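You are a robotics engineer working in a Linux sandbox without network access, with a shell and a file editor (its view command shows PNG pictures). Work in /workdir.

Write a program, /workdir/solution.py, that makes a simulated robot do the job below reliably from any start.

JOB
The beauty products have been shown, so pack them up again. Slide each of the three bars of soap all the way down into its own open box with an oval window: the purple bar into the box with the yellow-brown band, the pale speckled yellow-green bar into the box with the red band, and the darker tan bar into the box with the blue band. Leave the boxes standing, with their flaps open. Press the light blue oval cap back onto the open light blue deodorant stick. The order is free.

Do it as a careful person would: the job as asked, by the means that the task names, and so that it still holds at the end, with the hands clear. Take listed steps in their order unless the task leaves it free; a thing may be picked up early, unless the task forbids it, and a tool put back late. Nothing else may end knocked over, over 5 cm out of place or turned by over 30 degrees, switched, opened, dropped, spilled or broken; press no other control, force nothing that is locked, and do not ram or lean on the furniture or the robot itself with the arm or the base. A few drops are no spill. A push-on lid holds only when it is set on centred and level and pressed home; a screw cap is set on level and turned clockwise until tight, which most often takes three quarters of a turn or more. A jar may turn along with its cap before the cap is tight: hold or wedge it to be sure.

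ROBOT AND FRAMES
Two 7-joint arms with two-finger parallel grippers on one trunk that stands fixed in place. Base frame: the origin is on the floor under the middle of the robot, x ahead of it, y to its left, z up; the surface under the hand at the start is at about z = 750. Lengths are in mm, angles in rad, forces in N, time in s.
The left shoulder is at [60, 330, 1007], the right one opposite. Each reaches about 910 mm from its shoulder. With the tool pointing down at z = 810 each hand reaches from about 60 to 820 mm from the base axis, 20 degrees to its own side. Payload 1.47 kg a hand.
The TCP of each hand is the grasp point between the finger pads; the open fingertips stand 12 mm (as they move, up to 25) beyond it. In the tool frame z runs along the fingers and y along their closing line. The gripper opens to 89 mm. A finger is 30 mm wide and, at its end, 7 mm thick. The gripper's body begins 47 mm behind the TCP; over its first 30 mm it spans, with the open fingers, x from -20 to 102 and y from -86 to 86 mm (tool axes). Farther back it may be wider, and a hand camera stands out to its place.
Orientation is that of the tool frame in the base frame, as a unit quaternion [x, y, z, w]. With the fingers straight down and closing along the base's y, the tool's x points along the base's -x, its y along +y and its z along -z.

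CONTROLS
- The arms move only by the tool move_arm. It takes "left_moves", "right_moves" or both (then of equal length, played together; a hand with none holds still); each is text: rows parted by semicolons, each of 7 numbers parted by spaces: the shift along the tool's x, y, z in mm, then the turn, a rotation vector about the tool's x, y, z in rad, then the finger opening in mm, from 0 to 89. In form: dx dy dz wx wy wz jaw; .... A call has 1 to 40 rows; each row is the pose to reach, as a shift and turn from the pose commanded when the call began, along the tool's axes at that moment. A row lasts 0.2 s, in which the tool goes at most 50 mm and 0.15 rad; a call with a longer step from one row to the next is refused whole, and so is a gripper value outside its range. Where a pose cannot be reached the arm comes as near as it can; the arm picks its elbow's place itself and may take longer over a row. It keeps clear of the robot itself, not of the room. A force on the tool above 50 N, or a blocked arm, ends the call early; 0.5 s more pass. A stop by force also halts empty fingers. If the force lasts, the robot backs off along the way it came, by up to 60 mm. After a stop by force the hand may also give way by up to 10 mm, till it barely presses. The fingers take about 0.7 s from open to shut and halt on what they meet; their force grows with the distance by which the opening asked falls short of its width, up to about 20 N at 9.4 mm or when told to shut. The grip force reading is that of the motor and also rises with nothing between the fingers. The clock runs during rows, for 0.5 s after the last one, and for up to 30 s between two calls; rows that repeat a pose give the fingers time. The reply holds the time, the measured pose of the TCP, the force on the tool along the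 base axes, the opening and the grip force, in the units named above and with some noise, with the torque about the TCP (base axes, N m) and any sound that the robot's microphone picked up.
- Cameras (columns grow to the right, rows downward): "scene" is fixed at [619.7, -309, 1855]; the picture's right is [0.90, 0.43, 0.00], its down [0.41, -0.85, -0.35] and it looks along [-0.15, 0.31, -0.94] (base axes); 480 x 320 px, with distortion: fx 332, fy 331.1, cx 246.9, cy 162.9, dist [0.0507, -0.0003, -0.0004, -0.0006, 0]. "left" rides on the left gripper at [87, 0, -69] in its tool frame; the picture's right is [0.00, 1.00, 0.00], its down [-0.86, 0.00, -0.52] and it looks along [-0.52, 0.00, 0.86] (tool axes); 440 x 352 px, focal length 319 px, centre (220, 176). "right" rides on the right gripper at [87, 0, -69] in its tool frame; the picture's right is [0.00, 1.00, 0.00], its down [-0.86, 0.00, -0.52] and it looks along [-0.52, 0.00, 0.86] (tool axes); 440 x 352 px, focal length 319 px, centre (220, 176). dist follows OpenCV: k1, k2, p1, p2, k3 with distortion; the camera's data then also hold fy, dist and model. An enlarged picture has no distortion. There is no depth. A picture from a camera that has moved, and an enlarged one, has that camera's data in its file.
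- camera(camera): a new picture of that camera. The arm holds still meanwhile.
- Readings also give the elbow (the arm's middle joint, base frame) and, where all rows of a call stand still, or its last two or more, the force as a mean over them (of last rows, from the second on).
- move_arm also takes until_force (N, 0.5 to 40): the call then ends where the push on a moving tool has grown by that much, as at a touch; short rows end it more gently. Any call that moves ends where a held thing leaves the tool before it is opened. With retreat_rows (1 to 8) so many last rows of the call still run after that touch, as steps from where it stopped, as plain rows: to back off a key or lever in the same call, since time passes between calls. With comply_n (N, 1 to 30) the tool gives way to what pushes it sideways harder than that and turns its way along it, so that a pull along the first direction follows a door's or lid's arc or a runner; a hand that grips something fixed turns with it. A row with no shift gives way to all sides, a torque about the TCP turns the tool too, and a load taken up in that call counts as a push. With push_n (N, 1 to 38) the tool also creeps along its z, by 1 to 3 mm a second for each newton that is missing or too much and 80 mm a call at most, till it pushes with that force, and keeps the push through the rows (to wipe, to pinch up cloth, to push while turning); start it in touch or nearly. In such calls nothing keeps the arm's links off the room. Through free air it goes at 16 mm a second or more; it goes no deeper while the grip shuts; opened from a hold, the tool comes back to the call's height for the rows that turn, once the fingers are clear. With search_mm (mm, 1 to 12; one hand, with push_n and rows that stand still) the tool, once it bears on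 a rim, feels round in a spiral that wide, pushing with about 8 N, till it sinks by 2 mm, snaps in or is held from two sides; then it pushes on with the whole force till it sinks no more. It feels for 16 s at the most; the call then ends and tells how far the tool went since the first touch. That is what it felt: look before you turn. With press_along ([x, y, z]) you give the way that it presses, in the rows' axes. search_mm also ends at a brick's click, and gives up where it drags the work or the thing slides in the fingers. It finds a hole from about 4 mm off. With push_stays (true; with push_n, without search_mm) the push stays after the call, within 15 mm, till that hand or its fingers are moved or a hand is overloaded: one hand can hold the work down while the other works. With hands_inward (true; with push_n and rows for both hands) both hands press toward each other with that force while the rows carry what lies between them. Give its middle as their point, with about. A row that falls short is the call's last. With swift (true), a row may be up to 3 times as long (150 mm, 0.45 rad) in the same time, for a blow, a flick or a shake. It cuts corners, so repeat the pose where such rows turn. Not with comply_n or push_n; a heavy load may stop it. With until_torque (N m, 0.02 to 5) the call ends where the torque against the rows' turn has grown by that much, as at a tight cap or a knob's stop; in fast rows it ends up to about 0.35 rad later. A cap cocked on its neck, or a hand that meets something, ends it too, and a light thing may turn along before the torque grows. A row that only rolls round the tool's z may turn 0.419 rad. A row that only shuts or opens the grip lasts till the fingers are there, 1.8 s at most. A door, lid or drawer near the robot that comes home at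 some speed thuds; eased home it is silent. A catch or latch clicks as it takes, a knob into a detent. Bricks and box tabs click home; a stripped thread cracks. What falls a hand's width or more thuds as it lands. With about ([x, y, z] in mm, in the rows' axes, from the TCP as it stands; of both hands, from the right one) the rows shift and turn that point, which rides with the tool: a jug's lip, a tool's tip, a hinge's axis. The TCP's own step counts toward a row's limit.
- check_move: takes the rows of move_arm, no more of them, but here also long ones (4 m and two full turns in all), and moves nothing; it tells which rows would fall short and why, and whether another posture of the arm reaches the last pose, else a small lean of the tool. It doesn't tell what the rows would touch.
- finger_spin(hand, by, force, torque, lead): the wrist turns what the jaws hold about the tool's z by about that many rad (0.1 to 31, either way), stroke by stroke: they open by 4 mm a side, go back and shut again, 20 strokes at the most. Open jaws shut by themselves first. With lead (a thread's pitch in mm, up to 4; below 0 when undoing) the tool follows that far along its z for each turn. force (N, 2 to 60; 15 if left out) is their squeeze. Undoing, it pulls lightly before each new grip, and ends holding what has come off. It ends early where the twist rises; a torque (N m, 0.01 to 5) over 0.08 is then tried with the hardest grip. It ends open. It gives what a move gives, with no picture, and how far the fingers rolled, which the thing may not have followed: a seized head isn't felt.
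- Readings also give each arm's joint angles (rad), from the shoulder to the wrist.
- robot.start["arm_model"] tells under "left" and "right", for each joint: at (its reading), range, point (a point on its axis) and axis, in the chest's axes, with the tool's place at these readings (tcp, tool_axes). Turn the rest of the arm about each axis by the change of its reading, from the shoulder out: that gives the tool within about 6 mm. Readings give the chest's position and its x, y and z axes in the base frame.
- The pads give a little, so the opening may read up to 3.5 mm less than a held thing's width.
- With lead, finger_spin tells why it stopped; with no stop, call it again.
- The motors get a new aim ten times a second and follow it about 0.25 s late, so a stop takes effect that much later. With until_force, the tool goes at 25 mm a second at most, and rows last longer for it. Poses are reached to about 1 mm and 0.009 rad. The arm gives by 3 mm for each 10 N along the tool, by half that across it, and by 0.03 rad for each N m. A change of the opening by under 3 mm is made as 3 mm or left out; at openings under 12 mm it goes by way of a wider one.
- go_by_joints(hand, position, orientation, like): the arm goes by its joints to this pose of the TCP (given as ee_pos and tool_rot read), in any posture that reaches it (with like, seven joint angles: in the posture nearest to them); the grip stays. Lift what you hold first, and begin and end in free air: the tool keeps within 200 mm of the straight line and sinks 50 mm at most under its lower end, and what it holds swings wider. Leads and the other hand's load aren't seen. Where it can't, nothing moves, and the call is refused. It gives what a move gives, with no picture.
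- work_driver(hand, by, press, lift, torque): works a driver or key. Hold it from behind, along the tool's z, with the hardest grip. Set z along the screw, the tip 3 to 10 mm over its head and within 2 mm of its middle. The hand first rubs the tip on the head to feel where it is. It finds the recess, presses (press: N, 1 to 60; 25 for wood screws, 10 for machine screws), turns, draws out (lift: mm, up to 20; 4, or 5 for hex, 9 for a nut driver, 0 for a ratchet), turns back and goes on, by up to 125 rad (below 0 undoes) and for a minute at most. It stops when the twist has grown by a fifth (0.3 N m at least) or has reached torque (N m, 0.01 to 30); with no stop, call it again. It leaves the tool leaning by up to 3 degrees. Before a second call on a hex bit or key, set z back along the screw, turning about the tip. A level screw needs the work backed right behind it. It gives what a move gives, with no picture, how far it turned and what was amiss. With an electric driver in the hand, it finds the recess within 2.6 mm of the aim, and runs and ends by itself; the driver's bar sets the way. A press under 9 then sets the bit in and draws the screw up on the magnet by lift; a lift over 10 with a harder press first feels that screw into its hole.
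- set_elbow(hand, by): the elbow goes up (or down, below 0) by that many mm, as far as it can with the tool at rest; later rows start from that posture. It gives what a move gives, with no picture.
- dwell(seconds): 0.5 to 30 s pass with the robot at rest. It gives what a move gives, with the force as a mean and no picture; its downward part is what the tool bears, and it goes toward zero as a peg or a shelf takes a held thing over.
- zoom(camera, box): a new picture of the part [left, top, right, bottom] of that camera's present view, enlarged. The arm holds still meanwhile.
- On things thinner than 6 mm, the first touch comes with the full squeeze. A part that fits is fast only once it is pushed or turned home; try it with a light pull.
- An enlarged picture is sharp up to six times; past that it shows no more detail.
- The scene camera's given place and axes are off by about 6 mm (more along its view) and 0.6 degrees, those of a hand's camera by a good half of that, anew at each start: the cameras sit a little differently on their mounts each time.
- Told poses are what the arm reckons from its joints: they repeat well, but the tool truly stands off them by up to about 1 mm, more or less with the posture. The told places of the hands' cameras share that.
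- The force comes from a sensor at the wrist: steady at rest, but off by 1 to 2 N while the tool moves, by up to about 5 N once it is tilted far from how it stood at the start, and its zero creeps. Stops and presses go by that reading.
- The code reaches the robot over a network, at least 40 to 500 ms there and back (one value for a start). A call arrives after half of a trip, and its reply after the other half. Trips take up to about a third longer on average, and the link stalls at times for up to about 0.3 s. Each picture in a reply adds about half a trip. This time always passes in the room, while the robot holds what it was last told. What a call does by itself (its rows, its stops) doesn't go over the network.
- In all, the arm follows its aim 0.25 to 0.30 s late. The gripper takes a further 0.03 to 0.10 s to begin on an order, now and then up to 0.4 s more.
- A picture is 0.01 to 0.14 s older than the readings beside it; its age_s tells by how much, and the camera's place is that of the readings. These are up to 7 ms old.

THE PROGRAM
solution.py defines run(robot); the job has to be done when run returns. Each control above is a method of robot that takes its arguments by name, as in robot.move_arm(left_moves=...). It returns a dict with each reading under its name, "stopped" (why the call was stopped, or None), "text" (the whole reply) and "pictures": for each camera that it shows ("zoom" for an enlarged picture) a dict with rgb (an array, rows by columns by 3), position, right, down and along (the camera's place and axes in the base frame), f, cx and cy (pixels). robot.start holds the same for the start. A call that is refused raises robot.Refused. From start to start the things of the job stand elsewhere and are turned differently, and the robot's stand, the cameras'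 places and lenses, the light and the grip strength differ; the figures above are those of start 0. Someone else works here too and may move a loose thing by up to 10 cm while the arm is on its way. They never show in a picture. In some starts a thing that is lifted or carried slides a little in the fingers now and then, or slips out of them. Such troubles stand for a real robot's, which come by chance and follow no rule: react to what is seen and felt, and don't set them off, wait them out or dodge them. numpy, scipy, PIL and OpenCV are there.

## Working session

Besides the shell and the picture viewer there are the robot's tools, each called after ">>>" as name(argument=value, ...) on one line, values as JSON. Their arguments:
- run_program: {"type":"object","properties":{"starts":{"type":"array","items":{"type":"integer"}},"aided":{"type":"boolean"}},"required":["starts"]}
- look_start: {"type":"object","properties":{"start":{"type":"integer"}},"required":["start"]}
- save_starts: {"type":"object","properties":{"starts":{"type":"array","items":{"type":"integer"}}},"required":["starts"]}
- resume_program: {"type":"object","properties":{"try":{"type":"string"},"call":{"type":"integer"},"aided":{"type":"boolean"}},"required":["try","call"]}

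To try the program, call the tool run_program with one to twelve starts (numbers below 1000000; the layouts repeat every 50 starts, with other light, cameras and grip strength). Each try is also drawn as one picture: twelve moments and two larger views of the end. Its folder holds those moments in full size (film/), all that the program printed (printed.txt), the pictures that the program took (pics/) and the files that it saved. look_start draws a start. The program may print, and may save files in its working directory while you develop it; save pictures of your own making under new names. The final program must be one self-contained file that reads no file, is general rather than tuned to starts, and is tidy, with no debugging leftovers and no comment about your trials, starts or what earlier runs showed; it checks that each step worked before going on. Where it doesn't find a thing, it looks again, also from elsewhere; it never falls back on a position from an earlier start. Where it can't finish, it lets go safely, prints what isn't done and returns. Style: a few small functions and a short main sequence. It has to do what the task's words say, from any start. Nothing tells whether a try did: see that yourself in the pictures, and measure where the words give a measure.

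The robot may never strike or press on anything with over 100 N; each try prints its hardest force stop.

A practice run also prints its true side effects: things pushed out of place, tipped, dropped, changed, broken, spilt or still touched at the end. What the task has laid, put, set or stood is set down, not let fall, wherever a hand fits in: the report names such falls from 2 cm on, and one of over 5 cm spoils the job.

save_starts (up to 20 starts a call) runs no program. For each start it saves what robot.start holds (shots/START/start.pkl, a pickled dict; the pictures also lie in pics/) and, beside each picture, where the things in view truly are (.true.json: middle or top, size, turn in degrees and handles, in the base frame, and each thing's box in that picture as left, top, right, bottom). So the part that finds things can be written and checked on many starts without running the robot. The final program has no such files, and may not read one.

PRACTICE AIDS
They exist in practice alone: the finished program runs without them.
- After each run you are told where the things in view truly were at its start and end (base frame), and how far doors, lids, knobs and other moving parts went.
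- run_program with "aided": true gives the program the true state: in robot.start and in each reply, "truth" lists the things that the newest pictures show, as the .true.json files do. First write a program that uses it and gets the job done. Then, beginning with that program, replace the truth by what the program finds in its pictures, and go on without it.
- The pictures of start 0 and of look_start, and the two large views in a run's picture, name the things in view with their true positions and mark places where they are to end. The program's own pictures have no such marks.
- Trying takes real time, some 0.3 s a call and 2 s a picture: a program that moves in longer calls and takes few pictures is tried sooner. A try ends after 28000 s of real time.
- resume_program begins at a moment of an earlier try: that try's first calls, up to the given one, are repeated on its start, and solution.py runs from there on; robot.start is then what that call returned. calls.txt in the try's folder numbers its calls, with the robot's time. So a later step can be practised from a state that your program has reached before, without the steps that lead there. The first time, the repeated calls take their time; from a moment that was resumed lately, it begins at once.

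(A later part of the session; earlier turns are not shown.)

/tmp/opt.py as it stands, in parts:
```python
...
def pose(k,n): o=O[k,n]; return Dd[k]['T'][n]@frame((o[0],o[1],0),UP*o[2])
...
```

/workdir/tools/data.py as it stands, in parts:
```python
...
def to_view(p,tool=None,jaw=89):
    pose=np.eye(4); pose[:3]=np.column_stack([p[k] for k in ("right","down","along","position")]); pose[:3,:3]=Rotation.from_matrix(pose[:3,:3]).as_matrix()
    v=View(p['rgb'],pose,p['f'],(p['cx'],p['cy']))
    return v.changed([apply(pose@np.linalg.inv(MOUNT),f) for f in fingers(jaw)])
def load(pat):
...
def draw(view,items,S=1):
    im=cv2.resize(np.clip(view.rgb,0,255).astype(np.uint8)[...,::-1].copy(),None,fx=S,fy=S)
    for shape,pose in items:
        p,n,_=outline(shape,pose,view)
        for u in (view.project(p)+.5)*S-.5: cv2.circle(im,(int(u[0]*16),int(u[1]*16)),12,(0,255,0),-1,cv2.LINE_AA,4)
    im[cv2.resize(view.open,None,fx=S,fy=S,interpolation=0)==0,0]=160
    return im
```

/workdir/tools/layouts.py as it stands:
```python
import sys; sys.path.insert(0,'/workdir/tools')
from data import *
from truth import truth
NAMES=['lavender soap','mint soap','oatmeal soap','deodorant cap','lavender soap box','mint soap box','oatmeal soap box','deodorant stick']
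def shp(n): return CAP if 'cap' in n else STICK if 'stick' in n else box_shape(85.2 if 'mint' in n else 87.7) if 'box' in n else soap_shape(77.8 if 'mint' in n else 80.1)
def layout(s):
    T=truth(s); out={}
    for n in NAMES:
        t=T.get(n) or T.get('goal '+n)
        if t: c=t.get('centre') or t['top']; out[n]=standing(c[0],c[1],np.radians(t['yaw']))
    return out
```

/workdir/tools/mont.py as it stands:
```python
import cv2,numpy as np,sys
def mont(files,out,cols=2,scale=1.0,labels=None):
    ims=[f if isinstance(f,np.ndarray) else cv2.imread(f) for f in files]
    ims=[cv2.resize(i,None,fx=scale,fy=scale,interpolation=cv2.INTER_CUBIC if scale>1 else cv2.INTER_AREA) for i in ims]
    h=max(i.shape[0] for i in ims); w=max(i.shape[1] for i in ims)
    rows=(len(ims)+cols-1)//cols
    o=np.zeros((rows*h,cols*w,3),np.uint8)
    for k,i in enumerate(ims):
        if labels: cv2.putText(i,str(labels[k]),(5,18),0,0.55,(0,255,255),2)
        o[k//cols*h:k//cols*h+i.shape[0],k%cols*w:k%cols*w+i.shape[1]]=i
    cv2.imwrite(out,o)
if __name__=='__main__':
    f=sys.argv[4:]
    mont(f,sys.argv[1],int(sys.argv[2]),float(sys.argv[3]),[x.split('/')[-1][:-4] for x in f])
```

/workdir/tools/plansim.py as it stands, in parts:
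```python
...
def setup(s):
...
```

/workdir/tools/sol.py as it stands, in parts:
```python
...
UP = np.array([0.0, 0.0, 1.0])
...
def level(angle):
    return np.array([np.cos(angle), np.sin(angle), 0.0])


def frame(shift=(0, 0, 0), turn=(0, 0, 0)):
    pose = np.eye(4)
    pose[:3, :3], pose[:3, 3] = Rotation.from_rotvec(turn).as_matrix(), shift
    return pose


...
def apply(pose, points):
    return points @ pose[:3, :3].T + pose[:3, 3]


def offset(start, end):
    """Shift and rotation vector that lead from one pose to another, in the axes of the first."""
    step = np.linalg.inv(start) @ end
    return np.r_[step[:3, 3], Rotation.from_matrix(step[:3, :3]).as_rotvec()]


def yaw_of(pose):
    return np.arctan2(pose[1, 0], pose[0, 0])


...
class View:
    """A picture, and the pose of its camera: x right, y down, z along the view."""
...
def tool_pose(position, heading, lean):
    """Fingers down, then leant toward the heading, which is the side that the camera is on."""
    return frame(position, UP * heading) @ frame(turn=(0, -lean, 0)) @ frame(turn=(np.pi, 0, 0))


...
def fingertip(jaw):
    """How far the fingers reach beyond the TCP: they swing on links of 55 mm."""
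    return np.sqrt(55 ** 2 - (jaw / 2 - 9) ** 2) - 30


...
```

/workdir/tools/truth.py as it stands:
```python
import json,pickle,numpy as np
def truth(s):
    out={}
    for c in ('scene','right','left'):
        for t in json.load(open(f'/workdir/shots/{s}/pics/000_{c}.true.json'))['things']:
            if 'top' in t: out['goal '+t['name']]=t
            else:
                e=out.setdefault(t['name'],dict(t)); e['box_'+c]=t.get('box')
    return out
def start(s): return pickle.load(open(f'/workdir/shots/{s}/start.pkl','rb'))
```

View /workdir/runs/013_start0/film.png

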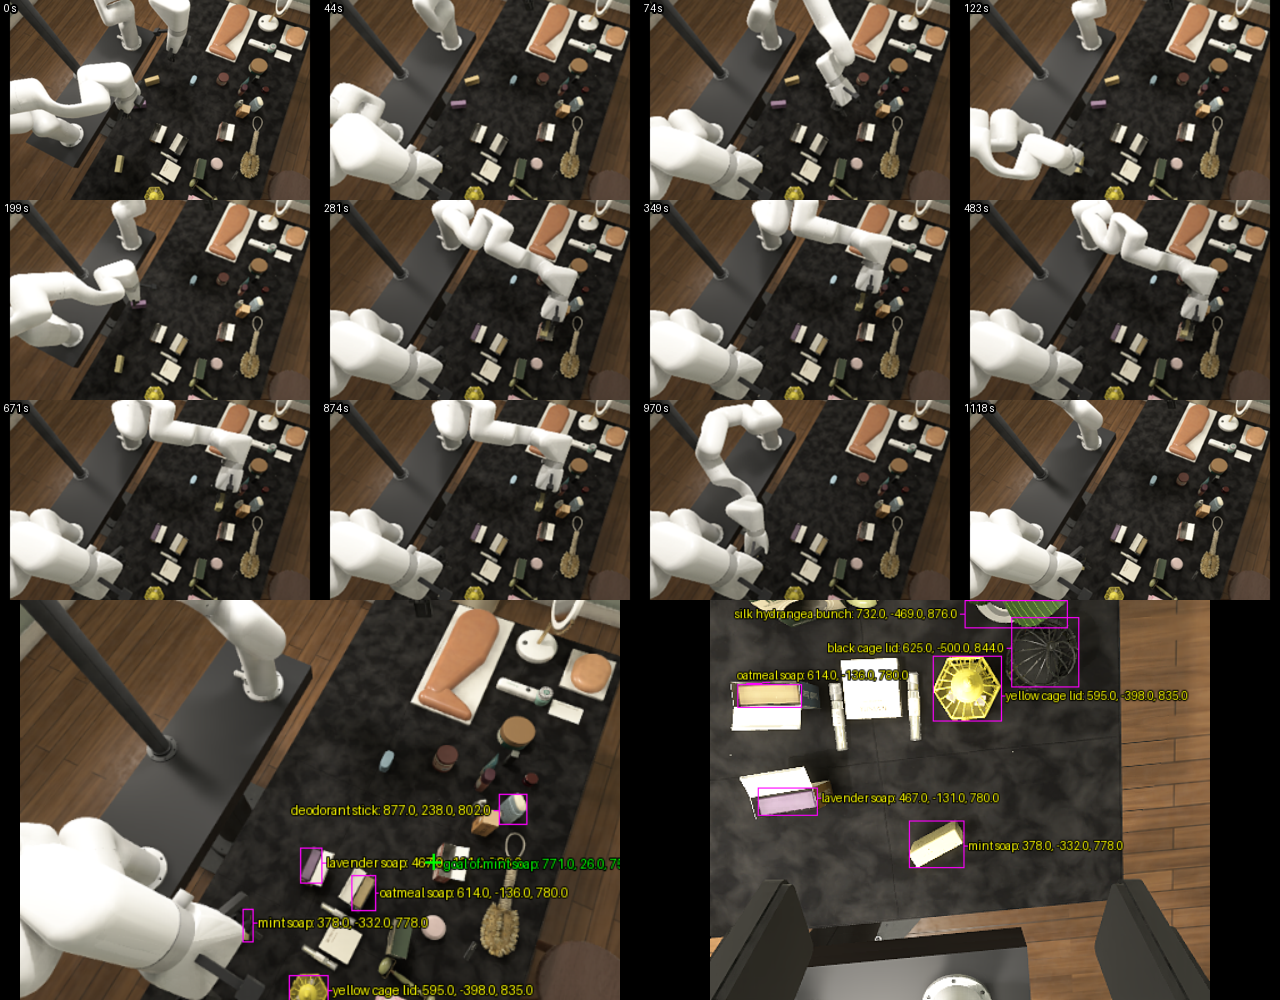

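```bash
cd /workdir/runs/013_start0; ls d*.jpg | head -40 | tr '\n' ' '; python ../../tools/mont.py /workdir/view/a.png 3 1 d033_inspect0.jpg d033_inspect1.jpg d104_locate.jpg d106_held.jpg d111_held.jpg d113_held.jpg d071_entry.jpg d079_home.jpg d095_home.jpg; sed -n '104,112p' log.txt | cut -c1-330
```

```text
d023_inspect0.jpg d023_inspect1.jpg d028_inspect0.jpg d028_inspect1.jpg d033_inspect0.jpg d033_inspect1.jpg d037_inspect0.jpg d037_inspect1.jpg d042_inspect0.jpg d042_inspect1.jpg d047_inspect0.jpg d047_inspect1.jpg d052_inspect0.jpg d052_inspect1.jpg d057_inspect0.jpg d057_inspect1.jpg d060_locate.jpg d066_held.jpg d066_locate.jpg d069_held.jpg d069_locate.jpg d071_entry.jpg d071_held.jpg d073_entry.jpg d073_held.jpg d079_home.jpg d079_locate.jpg d081_locate.jpg d087_held.jpg d087_locate.jpg d089_entry.jpg d089_held.jpg d095_home.jpg d095_locate.jpg d098_locate.jpg d104_held.jpg d104_locate.jpg d106_held.jpg d111_held.jpg d111_locate.jpg 104 None zoom {'camera': 'left', 'box': [0, 29, 404, 352]}   {'1.09 times; it has an f, cx and cy of its own': ''}
105 254.8 move_arm {'left_moves': '6 rows'} [[771.7, 31.8, 896.2], [0.3, -0.5, -1.4], 25.1, [-2.648, -1.124, 2.445, 0.857, 1.457, 1.319, -1.649]]  
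106 None zoom {'camera': 'left', 'box': [46, 119, 338, 352]}   {'1.51 times; it has an f, cx and cy of its own': ''}
107 255.8 move_arm {'left_moves': '1 rows'} [[771.7, 32.1, 897.4], [-0.1, -0.2, -1.6], 25.1, [-2.648, -1.124, 2.443, 0.855, 1.456, 1.323, -1.646]]  
108 259.6 move_arm {'left_moves': '34 rows', 'until_force': 4.0} [[771.8, 32.5, 879.5], [0.3, -0.6, 0.6], 24.8, [-2.644, -1.145, 2.447, 0.867, 1.47, 1.306, -1.672]] stopped in row 16 (left hand): the force on the tool changed by as much as was asked; the commanded pose now lies on the row's line, as far along as the tool got {'s
109 261.2 move_arm {'left_moves': '5 rows'} [[771.9, 32.8, 901.1], [0.1, -0.4, -1.8], 24.8, [-2.648, -1.124, 2.433, 0.848, 1.461, 1.332, -1.639]]  
110 263.2 move_arm {'left_moves': '6 rows'} [[695.6, 121.9, 955.0], [0.4, -0.2, -1.4], 24.8, [-2.484, -0.721, 2.313, 1.443, 1.342, 1.386, -1.868]]  
111 None zoom {'camera': 'left', 'box': [0, 27, 406, 352]}   {'1.08 times; it has an f, cx and cy of its own': ''}
112 265.4 move_arm {'left_moves': '6 rows'} [[770.1, 31.9, 897.8], [0.0, -0.5, -1.9], 24.8, [-2.621, -1.121, 2.402, 0.885, 1.492, 1.33, -1.66]]  
```

View /workdir/view/a.png

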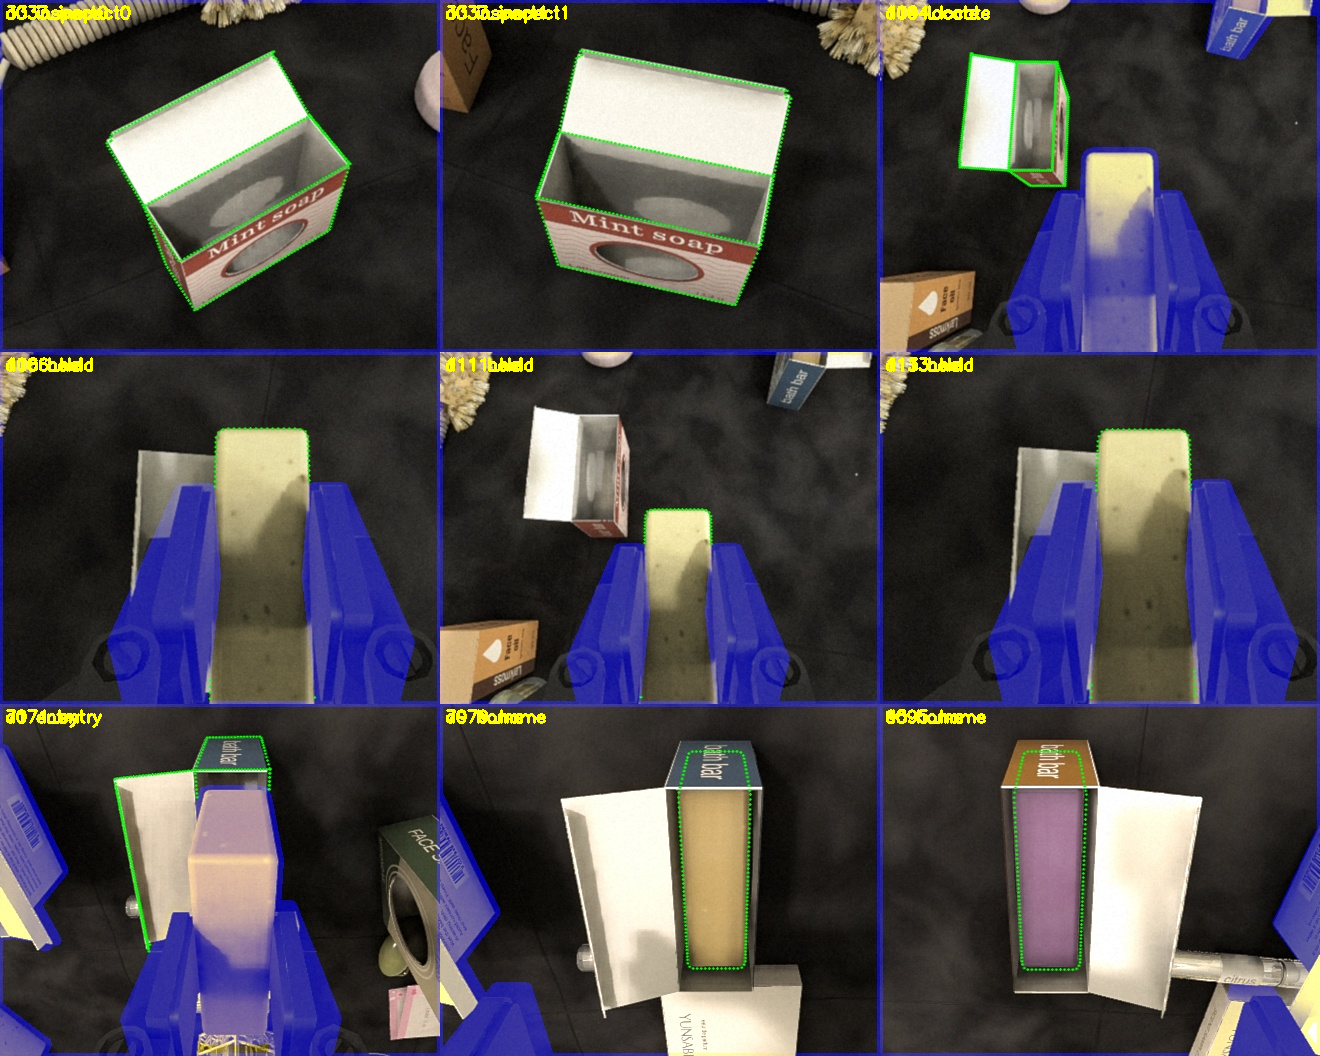

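```bash
cd /workdir
cat > /tmp/e1.py <<'E'
import sys; sys.path.insert(0,'/workdir/tools')
from data import *
import pickle
np.set_printoptions(precision=2,suppress=True,linewidth=160)
L=pickle.load(open('/workdir/runs/013_start0/log.pkl','rb'))
keep=[(i,n,k,r) for i,(n,k,r) in enumerate(L) if i<150]
pickle.dump(keep,open('/tmp/l13.pkl','wb'))
for i,n,k,r in keep:
    if n in('zoom',) and i<60:
        p=r['pictures']['zoom']; print(i,k,np.round(p['position']),np.round(p['along'],2),round(p['f']),p['rgb'].shape, p.get('age_s'))
print([t for t in L[33][2]['truth'] if 'mint' in t['name']])
E
python /tmp/e1.py; du -sh runs; df -h . | tail -1
```

```text
21 {'camera': 'left', 'box': [67, 57, 332, 268]} [ 531. -199.  986.] [-0.31  0.36 -0.88] 529 (352, 440, 3) 0.045
23 {'camera': 'left', 'box': [49, 64, 341, 297]} [ 395. -189.  986.] [ 0.37  0.3  -0.88] 480 (352, 440, 3) 0.027
26 {'camera': 'right', 'box': [105, 62, 311, 227]} [ 505. -172. 1024.] [ 0.33  0.12 -0.94] 680 (352, 440, 3) 0.043
28 {'camera': 'right', 'box': [56, 58, 326, 273]} [578. -47. 987.] [ 0.17 -0.44 -0.88] 520 (352, 440, 3) 0.034
31 {'camera': 'left', 'box': [76, 13, 337, 222]} [ 665.   72. 1024.] [ 0.32 -0.14 -0.94] 537 (352, 440, 3) 0.028
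33 {'camera': 'left', 'box': [110, 28, 342, 213]} [ 665.  -17. 1024.] [ 0.33  0.13 -0.94] 605 (352, 440, 3) 0.051
35 {'camera': 'left', 'box': [122, 57, 322, 217]} [ 772.  254. 1024.] [ 0.35 -0.04 -0.94] 701 (352, 440, 3) 0.055
37 {'camera': 'left', 'box': [120, 54, 332, 223]} [ 813.  325. 1024.] [ 0.22 -0.28 -0.94] 662 (352, 440, 3) 0.052
40 {'camera': 'right', 'box': [110, 70, 343, 256]} [353. 222. 986.] [-0.22 -0.42 -0.88] 602 (352, 440, 3) 0.039
42 {'camera': 'right', 'box': [133, 94, 316, 240]} [218. 178. 986.] [ 0.43 -0.21 -0.88] 766 (352, 440, 3) 0.031
45 {'camera': 'left', 'box': [131, 94, 309, 235]} [ 363. -109.  986.] [-0.26  0.39 -0.88] 788 (352, 440, 3) 0.024
47 {'camera': 'left', 'box': [97, 73, 325, 255]} [223. -81. 986.] [ 0.4   0.26 -0.88] 615 (352, 440, 3) 0.05
50 {'camera': 'right', 'box': [123, 88, 309, 236]} [ 471. -346.  987.] [-0.47  0.02 -0.88] 754 (352, 440, 3) 0.036
52 {'camera': 'right', 'box': [97, 65, 329, 251]} [ 365. -442.  987.] [ 0.03  0.47 -0.88] 603 (352, 440, 3) 0.029
55 {'camera': 'left', 'box': [153, 105, 287, 212]} [626. 224. 986.] [-0.47  0.09 -0.88] 1047 (352, 440, 3) 0.051
57 {'camera': 'left', 'box': [137, 88, 306, 223]} [500. 140. 986.] [ 0.1   0.46 -0.88] 830 (352, 440, 3) 0.047
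[{'name': 'mint soap', 'centre': [374.0, -346.0, 778.0], 'size': [78.0, 25.0, 56.0], 'yaw': -69.0, 'tilt': 0, 'foot_top_z': [750.0, 806.0]}, {'name': 'mint soap box', 'top': [772.0, 24.0, 752.0], 'size': [82.0, 28.0], 'yaw': -81.0}, {'name': 'mint soap box flap', 'centre': [803.0, 29.0, 823.0], 'handles': [[818.0, 31.0, 828.0]], 'moves': 'turns', 'axis': [-0.16, 0.99, 0.0], 'pivot': [788.0, 26.0, 817.0], 'now': 160.0, 'shut_open': [0.0, 160.0]}, {'name': 'mint soap box', 'centre': [772.0, 24.0, 783.0], 'size': [86.0, 32.0, 66.0], 'yaw': -81.0, 'tilt': 0, 'foot_top_z': [750.0, 816.0]}]
565M	runs
/dev/vda        252G  2.1G   80G   3% /
```

```bash
cd /workdir; cat > /tmp/e2.py <<'E'
import sys; sys.path.insert(0,'/workdir/tools')
from layouts import *
import pickle
np.set_printoptions(precision=2,suppress=True,linewidth=160)
L=pickle.load(open('/tmp/l13.pkl','rb')); T=layout(0)
V={21:'lavender soap box',23:'lavender soap box',26:'oatmeal soap box',28:'oatmeal soap box',31:'mint soap box',33:'mint soap box',35:'deodorant stick',37:'deodorant stick',40:'oatmeal soap',42:'oatmeal soap',45:'lavender soap',47:'lavender soap',50:'mint soap',52:'mint soap',55:'deodorant cap',57:'deodorant cap'}
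ims=[]
for i,n in V.items():
    side=L[i][2]['camera']; v=to_view(L[i][3]['pictures']['zoom']); s=shp(n)
    best=None
    for turn in (0,np.pi):
        f=fit(s,T[n]@frame(turn=UP*turn),[v],(20,20,20,.1,.1,.1),reaches=(8,6,5,4,3,2,1.5,1,1,1))
        if best is None or f.support>best[0].support: best=f,T[n]@frame(turn=UP*turn)
    f,t=best; c=UP*s.size[2]*.7
    d=(apply(f.pose,c)-apply(t,c))@v.pose[:3,:3]; r=Rotation.from_matrix(f.pose[:3,:3]@t[:3,:3].T).as_rotvec()@v.pose[:3,:3]*57
    print(i,side,n.ljust(18),'%.2f'%f.support,'d',d,'r',r,'at',apply(np.linalg.inv(v.pose),apply(t,c)).round())
    if 'box' in n: ims.append(draw(v,[(s,f.pose)],2)[40:680,120:780])
mont(ims,'view/a.png',3,0.8)
E
python /tmp/e2.py
```

```text
21 left lavender soap box  0.99 d [-0.51 -1.4  -2.88] r [ 0.06  0.08 -0.56] at [  3.  -8. 210.]
23 left lavender soap box  0.95 d [-0.04 -1.37 -2.59] r [ 0.75  0.19 -0.19] at [ -3.  -9. 211.]
26 right oatmeal soap box   1.00 d [-2.24  1.96 -9.76] r [ 0.22 -0.22 -0.39] at [  3. -28. 253.]
28 right oatmeal soap box   0.97 d [-2.    1.41 -9.44] r [ 0.54  0.03 -0.56] at [  1.  -4. 214.]
31 left mint soap box      0.97 d [ 0.03 -0.48 -4.54] r [-0.19 -0.21 -0.08] at [  3. -30. 254.]
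33 left mint soap box      0.98 d [-0.44 -0.89 -4.16] r [-0.11 -0.07 -0.08] at [  3. -28. 253.]
35 left deodorant stick    0.96 d [ 0.21 -1.59 -3.44] r [0.29 0.08 0.27] at [  4. -28. 226.]
37 left deodorant stick    0.97 d [-1.15 -1.36 -5.36] r [ 0.81 -0.18 -0.07] at [  4. -30. 226.]
40 right oatmeal soap       1.00 d [-2.91  1.75 -8.63] r [ 0.22 -0.12  0.02] at [  5.  -6. 220.]
42 right oatmeal soap       1.00 d [-1.53  1.96 -9.23] r [-0.03 -0.05  0.11] at [ -2.  -3. 222.]
45 left lavender soap      1.00 d [-0.54 -1.61 -2.87] r [-0.16 -0.28 -0.08] at [ -1.  -8. 219.]
47 left lavender soap      1.00 d [-0.27 -1.5  -2.84] r [-0.17 -0.05  0.  ] at [ -3.  -5. 221.]
50 right mint soap          1.00 d [-2.75  2.16 -9.12] r [ 0.21 -0.04 -0.09] at [  4.  -8. 221.]
52 right mint soap          1.00 d [-2.38  2.92 -8.3 ] r [ 0.04 -0.2  -0.03] at [ -2.  -9. 220.]
55 left deodorant cap      1.00 d [-0.77 -2.08 -2.21] r [-0.5 -0.2 -0.1] at [  4.  -6. 238.]
57 left deodorant cap      1.00 d [-0.6  -1.4  -1.76] r [-0.13 -0.35 -0.09] at [  2. -11. 236.]
```

View /workdir/view/a.png

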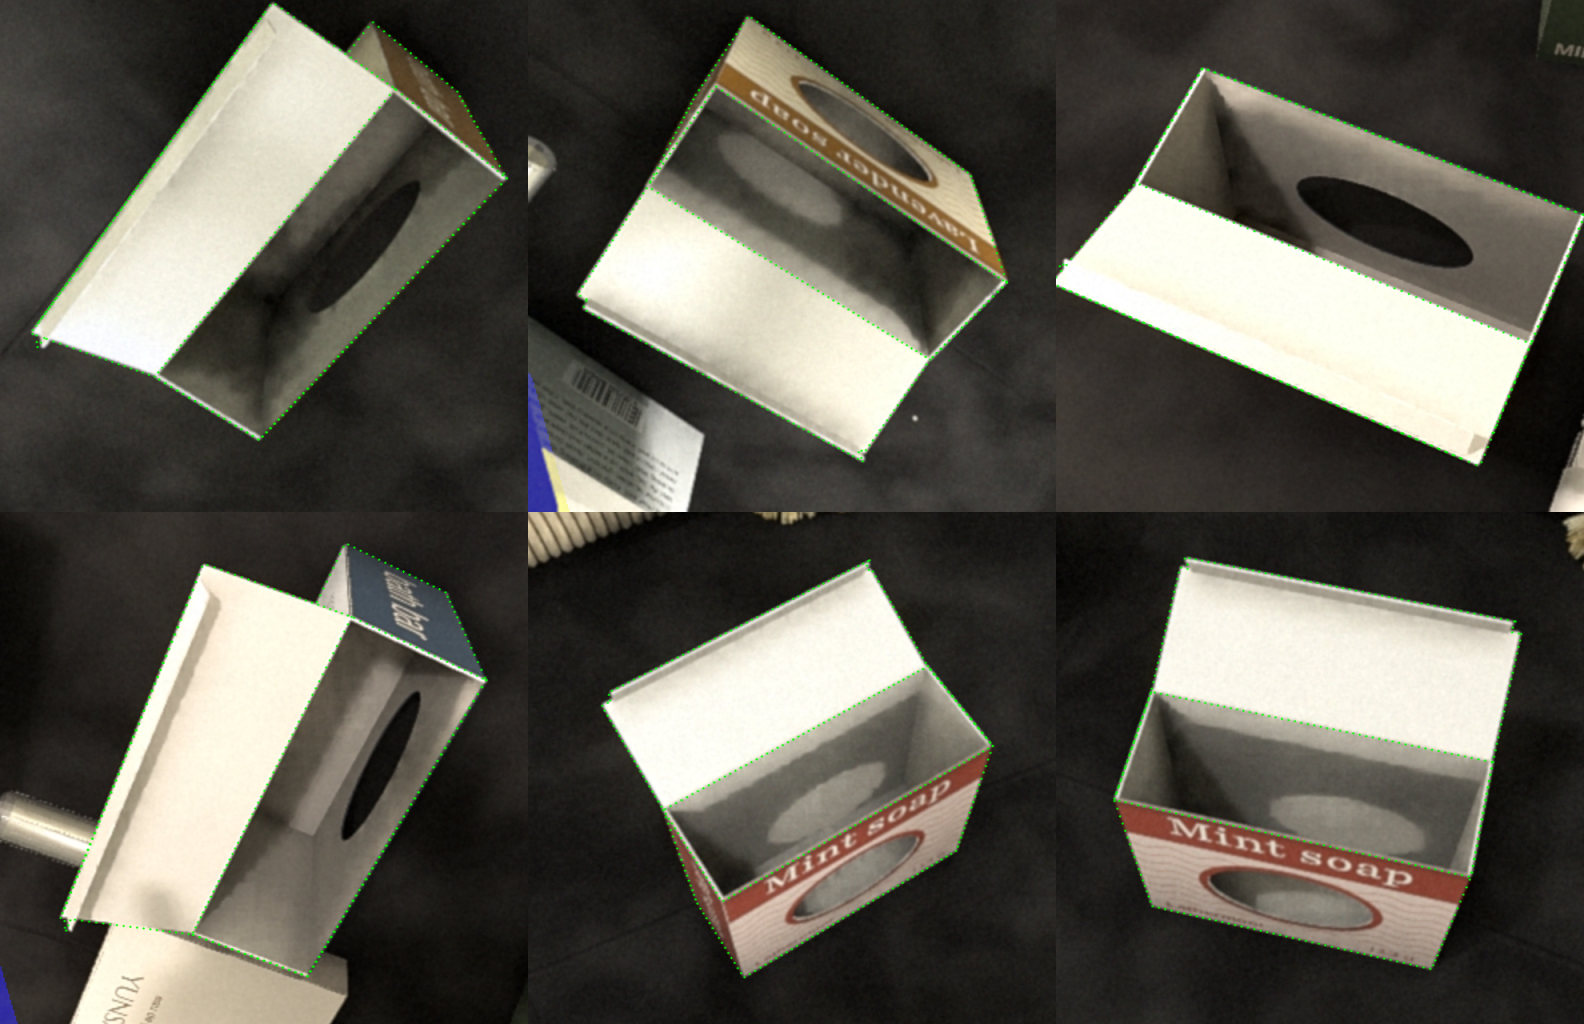

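```bash
cd /workdir; cat > /tmp/e3.py <<'E'
import sys; sys.path.insert(0,'/workdir/tools')
from layouts import *
import pickle
np.set_printoptions(precision=2,suppress=True,linewidth=160)
L=pickle.load(open('/tmp/l13.pkl','rb'))
E={'left':frame((.5,1.5,2.8)),'right':frame((2.3,-2,9.1))}
ims=[]
for i,n in {66:'oatmeal soap',71:'oatmeal soap',87:'lavender soap',104:'mint soap',106:'mint soap',111:'mint soap',113:'mint soap',122:'mint soap',146:'mint soap'}.items():
    side=L[i][2]['camera']; v=to_view(L[i][3]['pictures']['zoom']); tool=v.pose@np.linalg.inv(MOUNT); v=View(v.rgb,v.pose@E[side],v.focal,v.centre+.5); s=shp(n)
    t=[t for t in L[i][3]['truth'] if t['name']==n][0]
    lean=np.arcsin(tool[2,0]); g=tool_pose(UP*(55.8-14),0,lean)@frame((15*np.clip(lean/.3,-1,1),0,-fingertip(25)))
    start=tool@np.linalg.inv(g); pv=tool@frame(UP*15); out=[]
    for a in (-.3,-.15,0,.15,.3):
        f=fit(s,pv@frame(turn=(0,a,0))@np.linalg.inv(pv)@start,[v],(10,1,10,.001,.3,.001),pv,reaches=(8,6,4,3,2,1.5,1,1,1))
        out.append(f)
    print(i,'tilt',t['tilt'],' | '.join('%.2f %.1f %s'%(f.support,np.degrees(offset(start,f.pose)[4]),np.round(apply(f.pose,UP*28)-t['centre'],1)) for f in out))
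    ims.append(draw(v,[(s,max(out,key=lambda f:f.support).pose)],1))
mont(ims,'view/a.png',3,1)
E
python /tmp/e3.py
```

```text
66 tilt 0 0.64 3.4 [0.5 0.3 0.7] | 0.73 2.9 [0.5 0.5 0.4] | 0.75 2.4 [ 0.5  0.3 -0.1] | 0.93 0.2 [ 0.6 -0.6 -1.6] | 0.94 0.2 [ 0.6 -0.6 -1.6]
71 tilt 0 0.68 3.4 [0.1 0.8 0.2] | 0.67 2.9 [ 0.1  0.6 -0.2] | 0.68 2.7 [ 0.1  0.5 -0.1] | 0.56 1.1 [0.2 8.  2.8] | 0.56 1.0 [0.2 8.  2.9]
87 tilt 0 0.95 0.1 [ 0.   0.  -1.9] | 0.95 0.0 [ 0.  -0.  -1.9] | 0.95 0.0 [ 0.   0.  -1.9] | 0.95 -0.0 [ 0.   0.  -1.9] | 0.95 -0.0 [ 0.  -0.  -1.9]
104 tilt 1 0.95 0.2 [-0.5 -0.5 -2.1] | 0.95 -0.0 [-0.5 -0.6 -2.1] | 0.95 -0.4 [-0.5 -0.7 -2.2] | 0.95 -0.6 [-0.5 -0.8 -2.2] | 0.95 -0.9 [-0.5 -0.8 -2.2]
106 tilt 0 0.92 -0.6 [-0.6 -1.3 -3.1] | 0.92 -0.8 [-0.5 -1.4 -3.1] | 0.92 -1.0 [-0.5 -1.5 -3.1] | 0.92 -1.2 [-0.5 -1.5 -3.2] | 0.91 -1.5 [-0.5 -1.6 -3.2]
111 tilt 10 0.92 7.5 [ 0.  -1.9 -3.2] | 0.92 7.3 [ 0.  -1.9 -3.2] | 0.92 7.0 [ 0.  -2.  -3.3] | 0.91 6.5 [ 0.1 -2.1 -3.4] | 0.92 5.3 [ 0.1 -2.4 -3.8]
113 tilt 10 0.93 7.8 [ 0.2 -1.8 -3.6] | 0.93 7.4 [ 0.2 -1.9 -3.7] | 0.93 7.2 [ 0.2 -1.9 -3.7] | 0.93 6.8 [ 0.2 -2.  -3.7] | 0.93 6.4 [ 0.2 -2.1 -3.9]
122 tilt 9 0.92 8.4 [-0.7 -1.1 -3.3] | 0.92 8.2 [-0.7 -1.1 -3.3] | 0.92 7.7 [-0.7 -1.2 -3.5] | 0.92 7.2 [-0.7 -1.3 -3.5] | 0.92 6.8 [-0.7 -1.4 -3.6]
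146 tilt 0 0.94 0.8 [ 0.2 -0.8 -3. ] | 0.94 0.5 [ 0.3 -0.9 -3. ] | 0.94 0.2 [ 0.3 -1.  -3.1] | 0.73 0.1 [  1.9 -10.3  -3.2] | 0.70 -0.5 [  2.  -10.9  -3.2]
```

View /workdir/view/a.png

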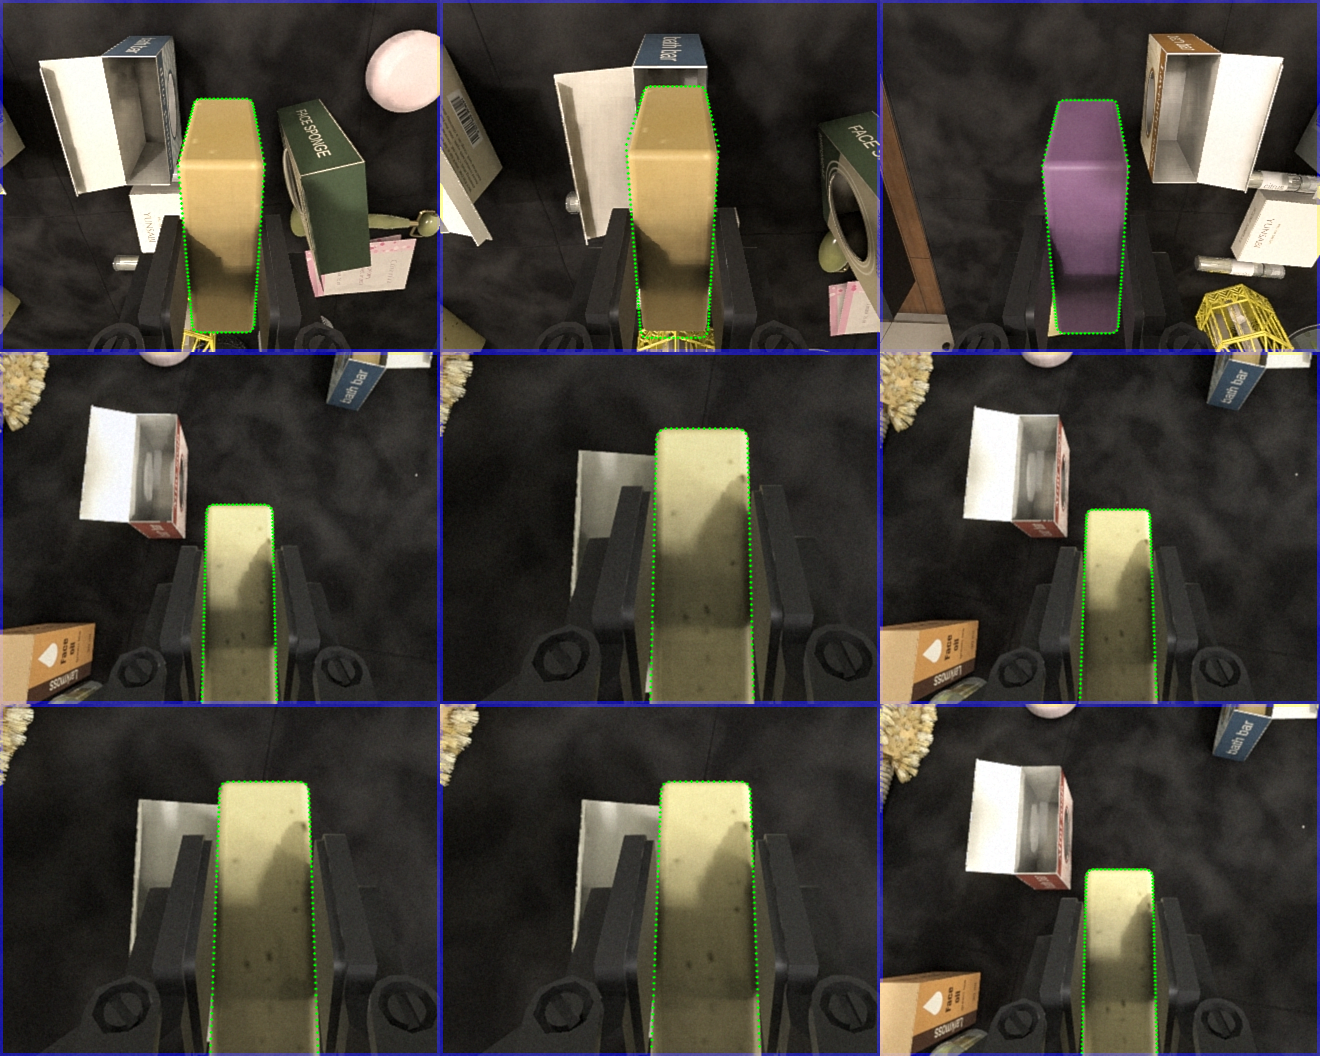

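```bash
cd /workdir
cat > /tmp/e4.py <<'E'
import sys; sys.path.insert(0,'/workdir/tools')
from plansim import *
def wrist(arm,t):
    along=t[:3,2]; reach=t[:3,3]-247*along-arm.shoulder; ax=reach@along
    return np.hypot(ax,np.linalg.norm(reach-ax*along)-76)
for s in range(50):
    arms,sc=setup(s)
    for n,t in sc.things.items():
        sh=t.shape; h={'soap':42,'cap':15,'box':70,'stick':94}[sh.kind]; Ln=28 if sh.kind in('cap','stick') else 40
        def best(lean,skews=(0,),shift=15-Ln):
            return min((wrist(a,t.pose@tool_pose(UP*h+level(q*np.pi/2)*(0 if q%2 else shift),q*np.pi/2+k,lean)@frame((15,0,-fingertip(25 if q%2==0 else 2*Ln)))),a.side[0]+'TE'[q%2]) for a in arms for q in range(4) for k in (skews if q%2==0 else (0,)))
        b=best(np.radians(62))
        if b[0]>605: print(s,n,t.pose[:2,3].round(),round(np.degrees(yaw_of(t.pose))),'|',' '.join('%d:%.0f%s'%(l,*best(np.radians(l))) for l in (45,55,62,70,80,88)),'| skew20 %.0f%s'%best(np.radians(55),(-.35,0,.35)),'skew35 %.0f%s'%best(np.radians(55),(-.6,0,.6)),'shift %.0f%s'%best(np.radians(62),shift=5-Ln))
E
python /tmp/e4.py
```

```text
0 stick [877. 238.] 126 | 45:632lE 55:615lE 62:607lE 70:601lE 80:599lE 88:601lE | skew20 577lT skew35 562lT shift 607lE
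12 stick [901. 194.] 38 | 45:663lE 55:646lE 62:637lE 70:631lE 80:629lE 88:631lE | skew20 606lT skew35 592lT shift 636lT
18 red box [885. -41.] -41 | 45:653lT 55:634lT 62:625lT 70:620lT 80:617lT 88:616lT | skew20 628lT skew35 626rT shift 616lT
20 tan soap [879.  16.] 28 | 45:633rT 55:617rT 62:612rT 70:613rT 80:613rT 88:606rT | skew20 617rT skew35 617rT shift 602rT
27 stick [925. 231.] 145 | 45:644lT 55:623lT 62:614lT 70:606lT 80:602lT 88:602lT | skew20 606lT skew35 605lT shift 605lT
34 speckled soap [920. 531.] 157 | 45:662lT 55:646lT 62:638lT 70:633lT 80:632lT 88:635lT | skew20 620lT skew35 615lT shift 631lT
35 purple soap [935. 214.] 100 | 45:664lE 55:648lE 62:641lE 70:637lE 80:634lE 88:633lE | skew20 648lE skew35 648lE shift 641lE
43 stick [939. 351.] 98 | 45:647lE 55:628lE 62:621lE 70:619lE 80:620lE 88:615lE | skew20 628lE skew35 628lE shift 621lE
```

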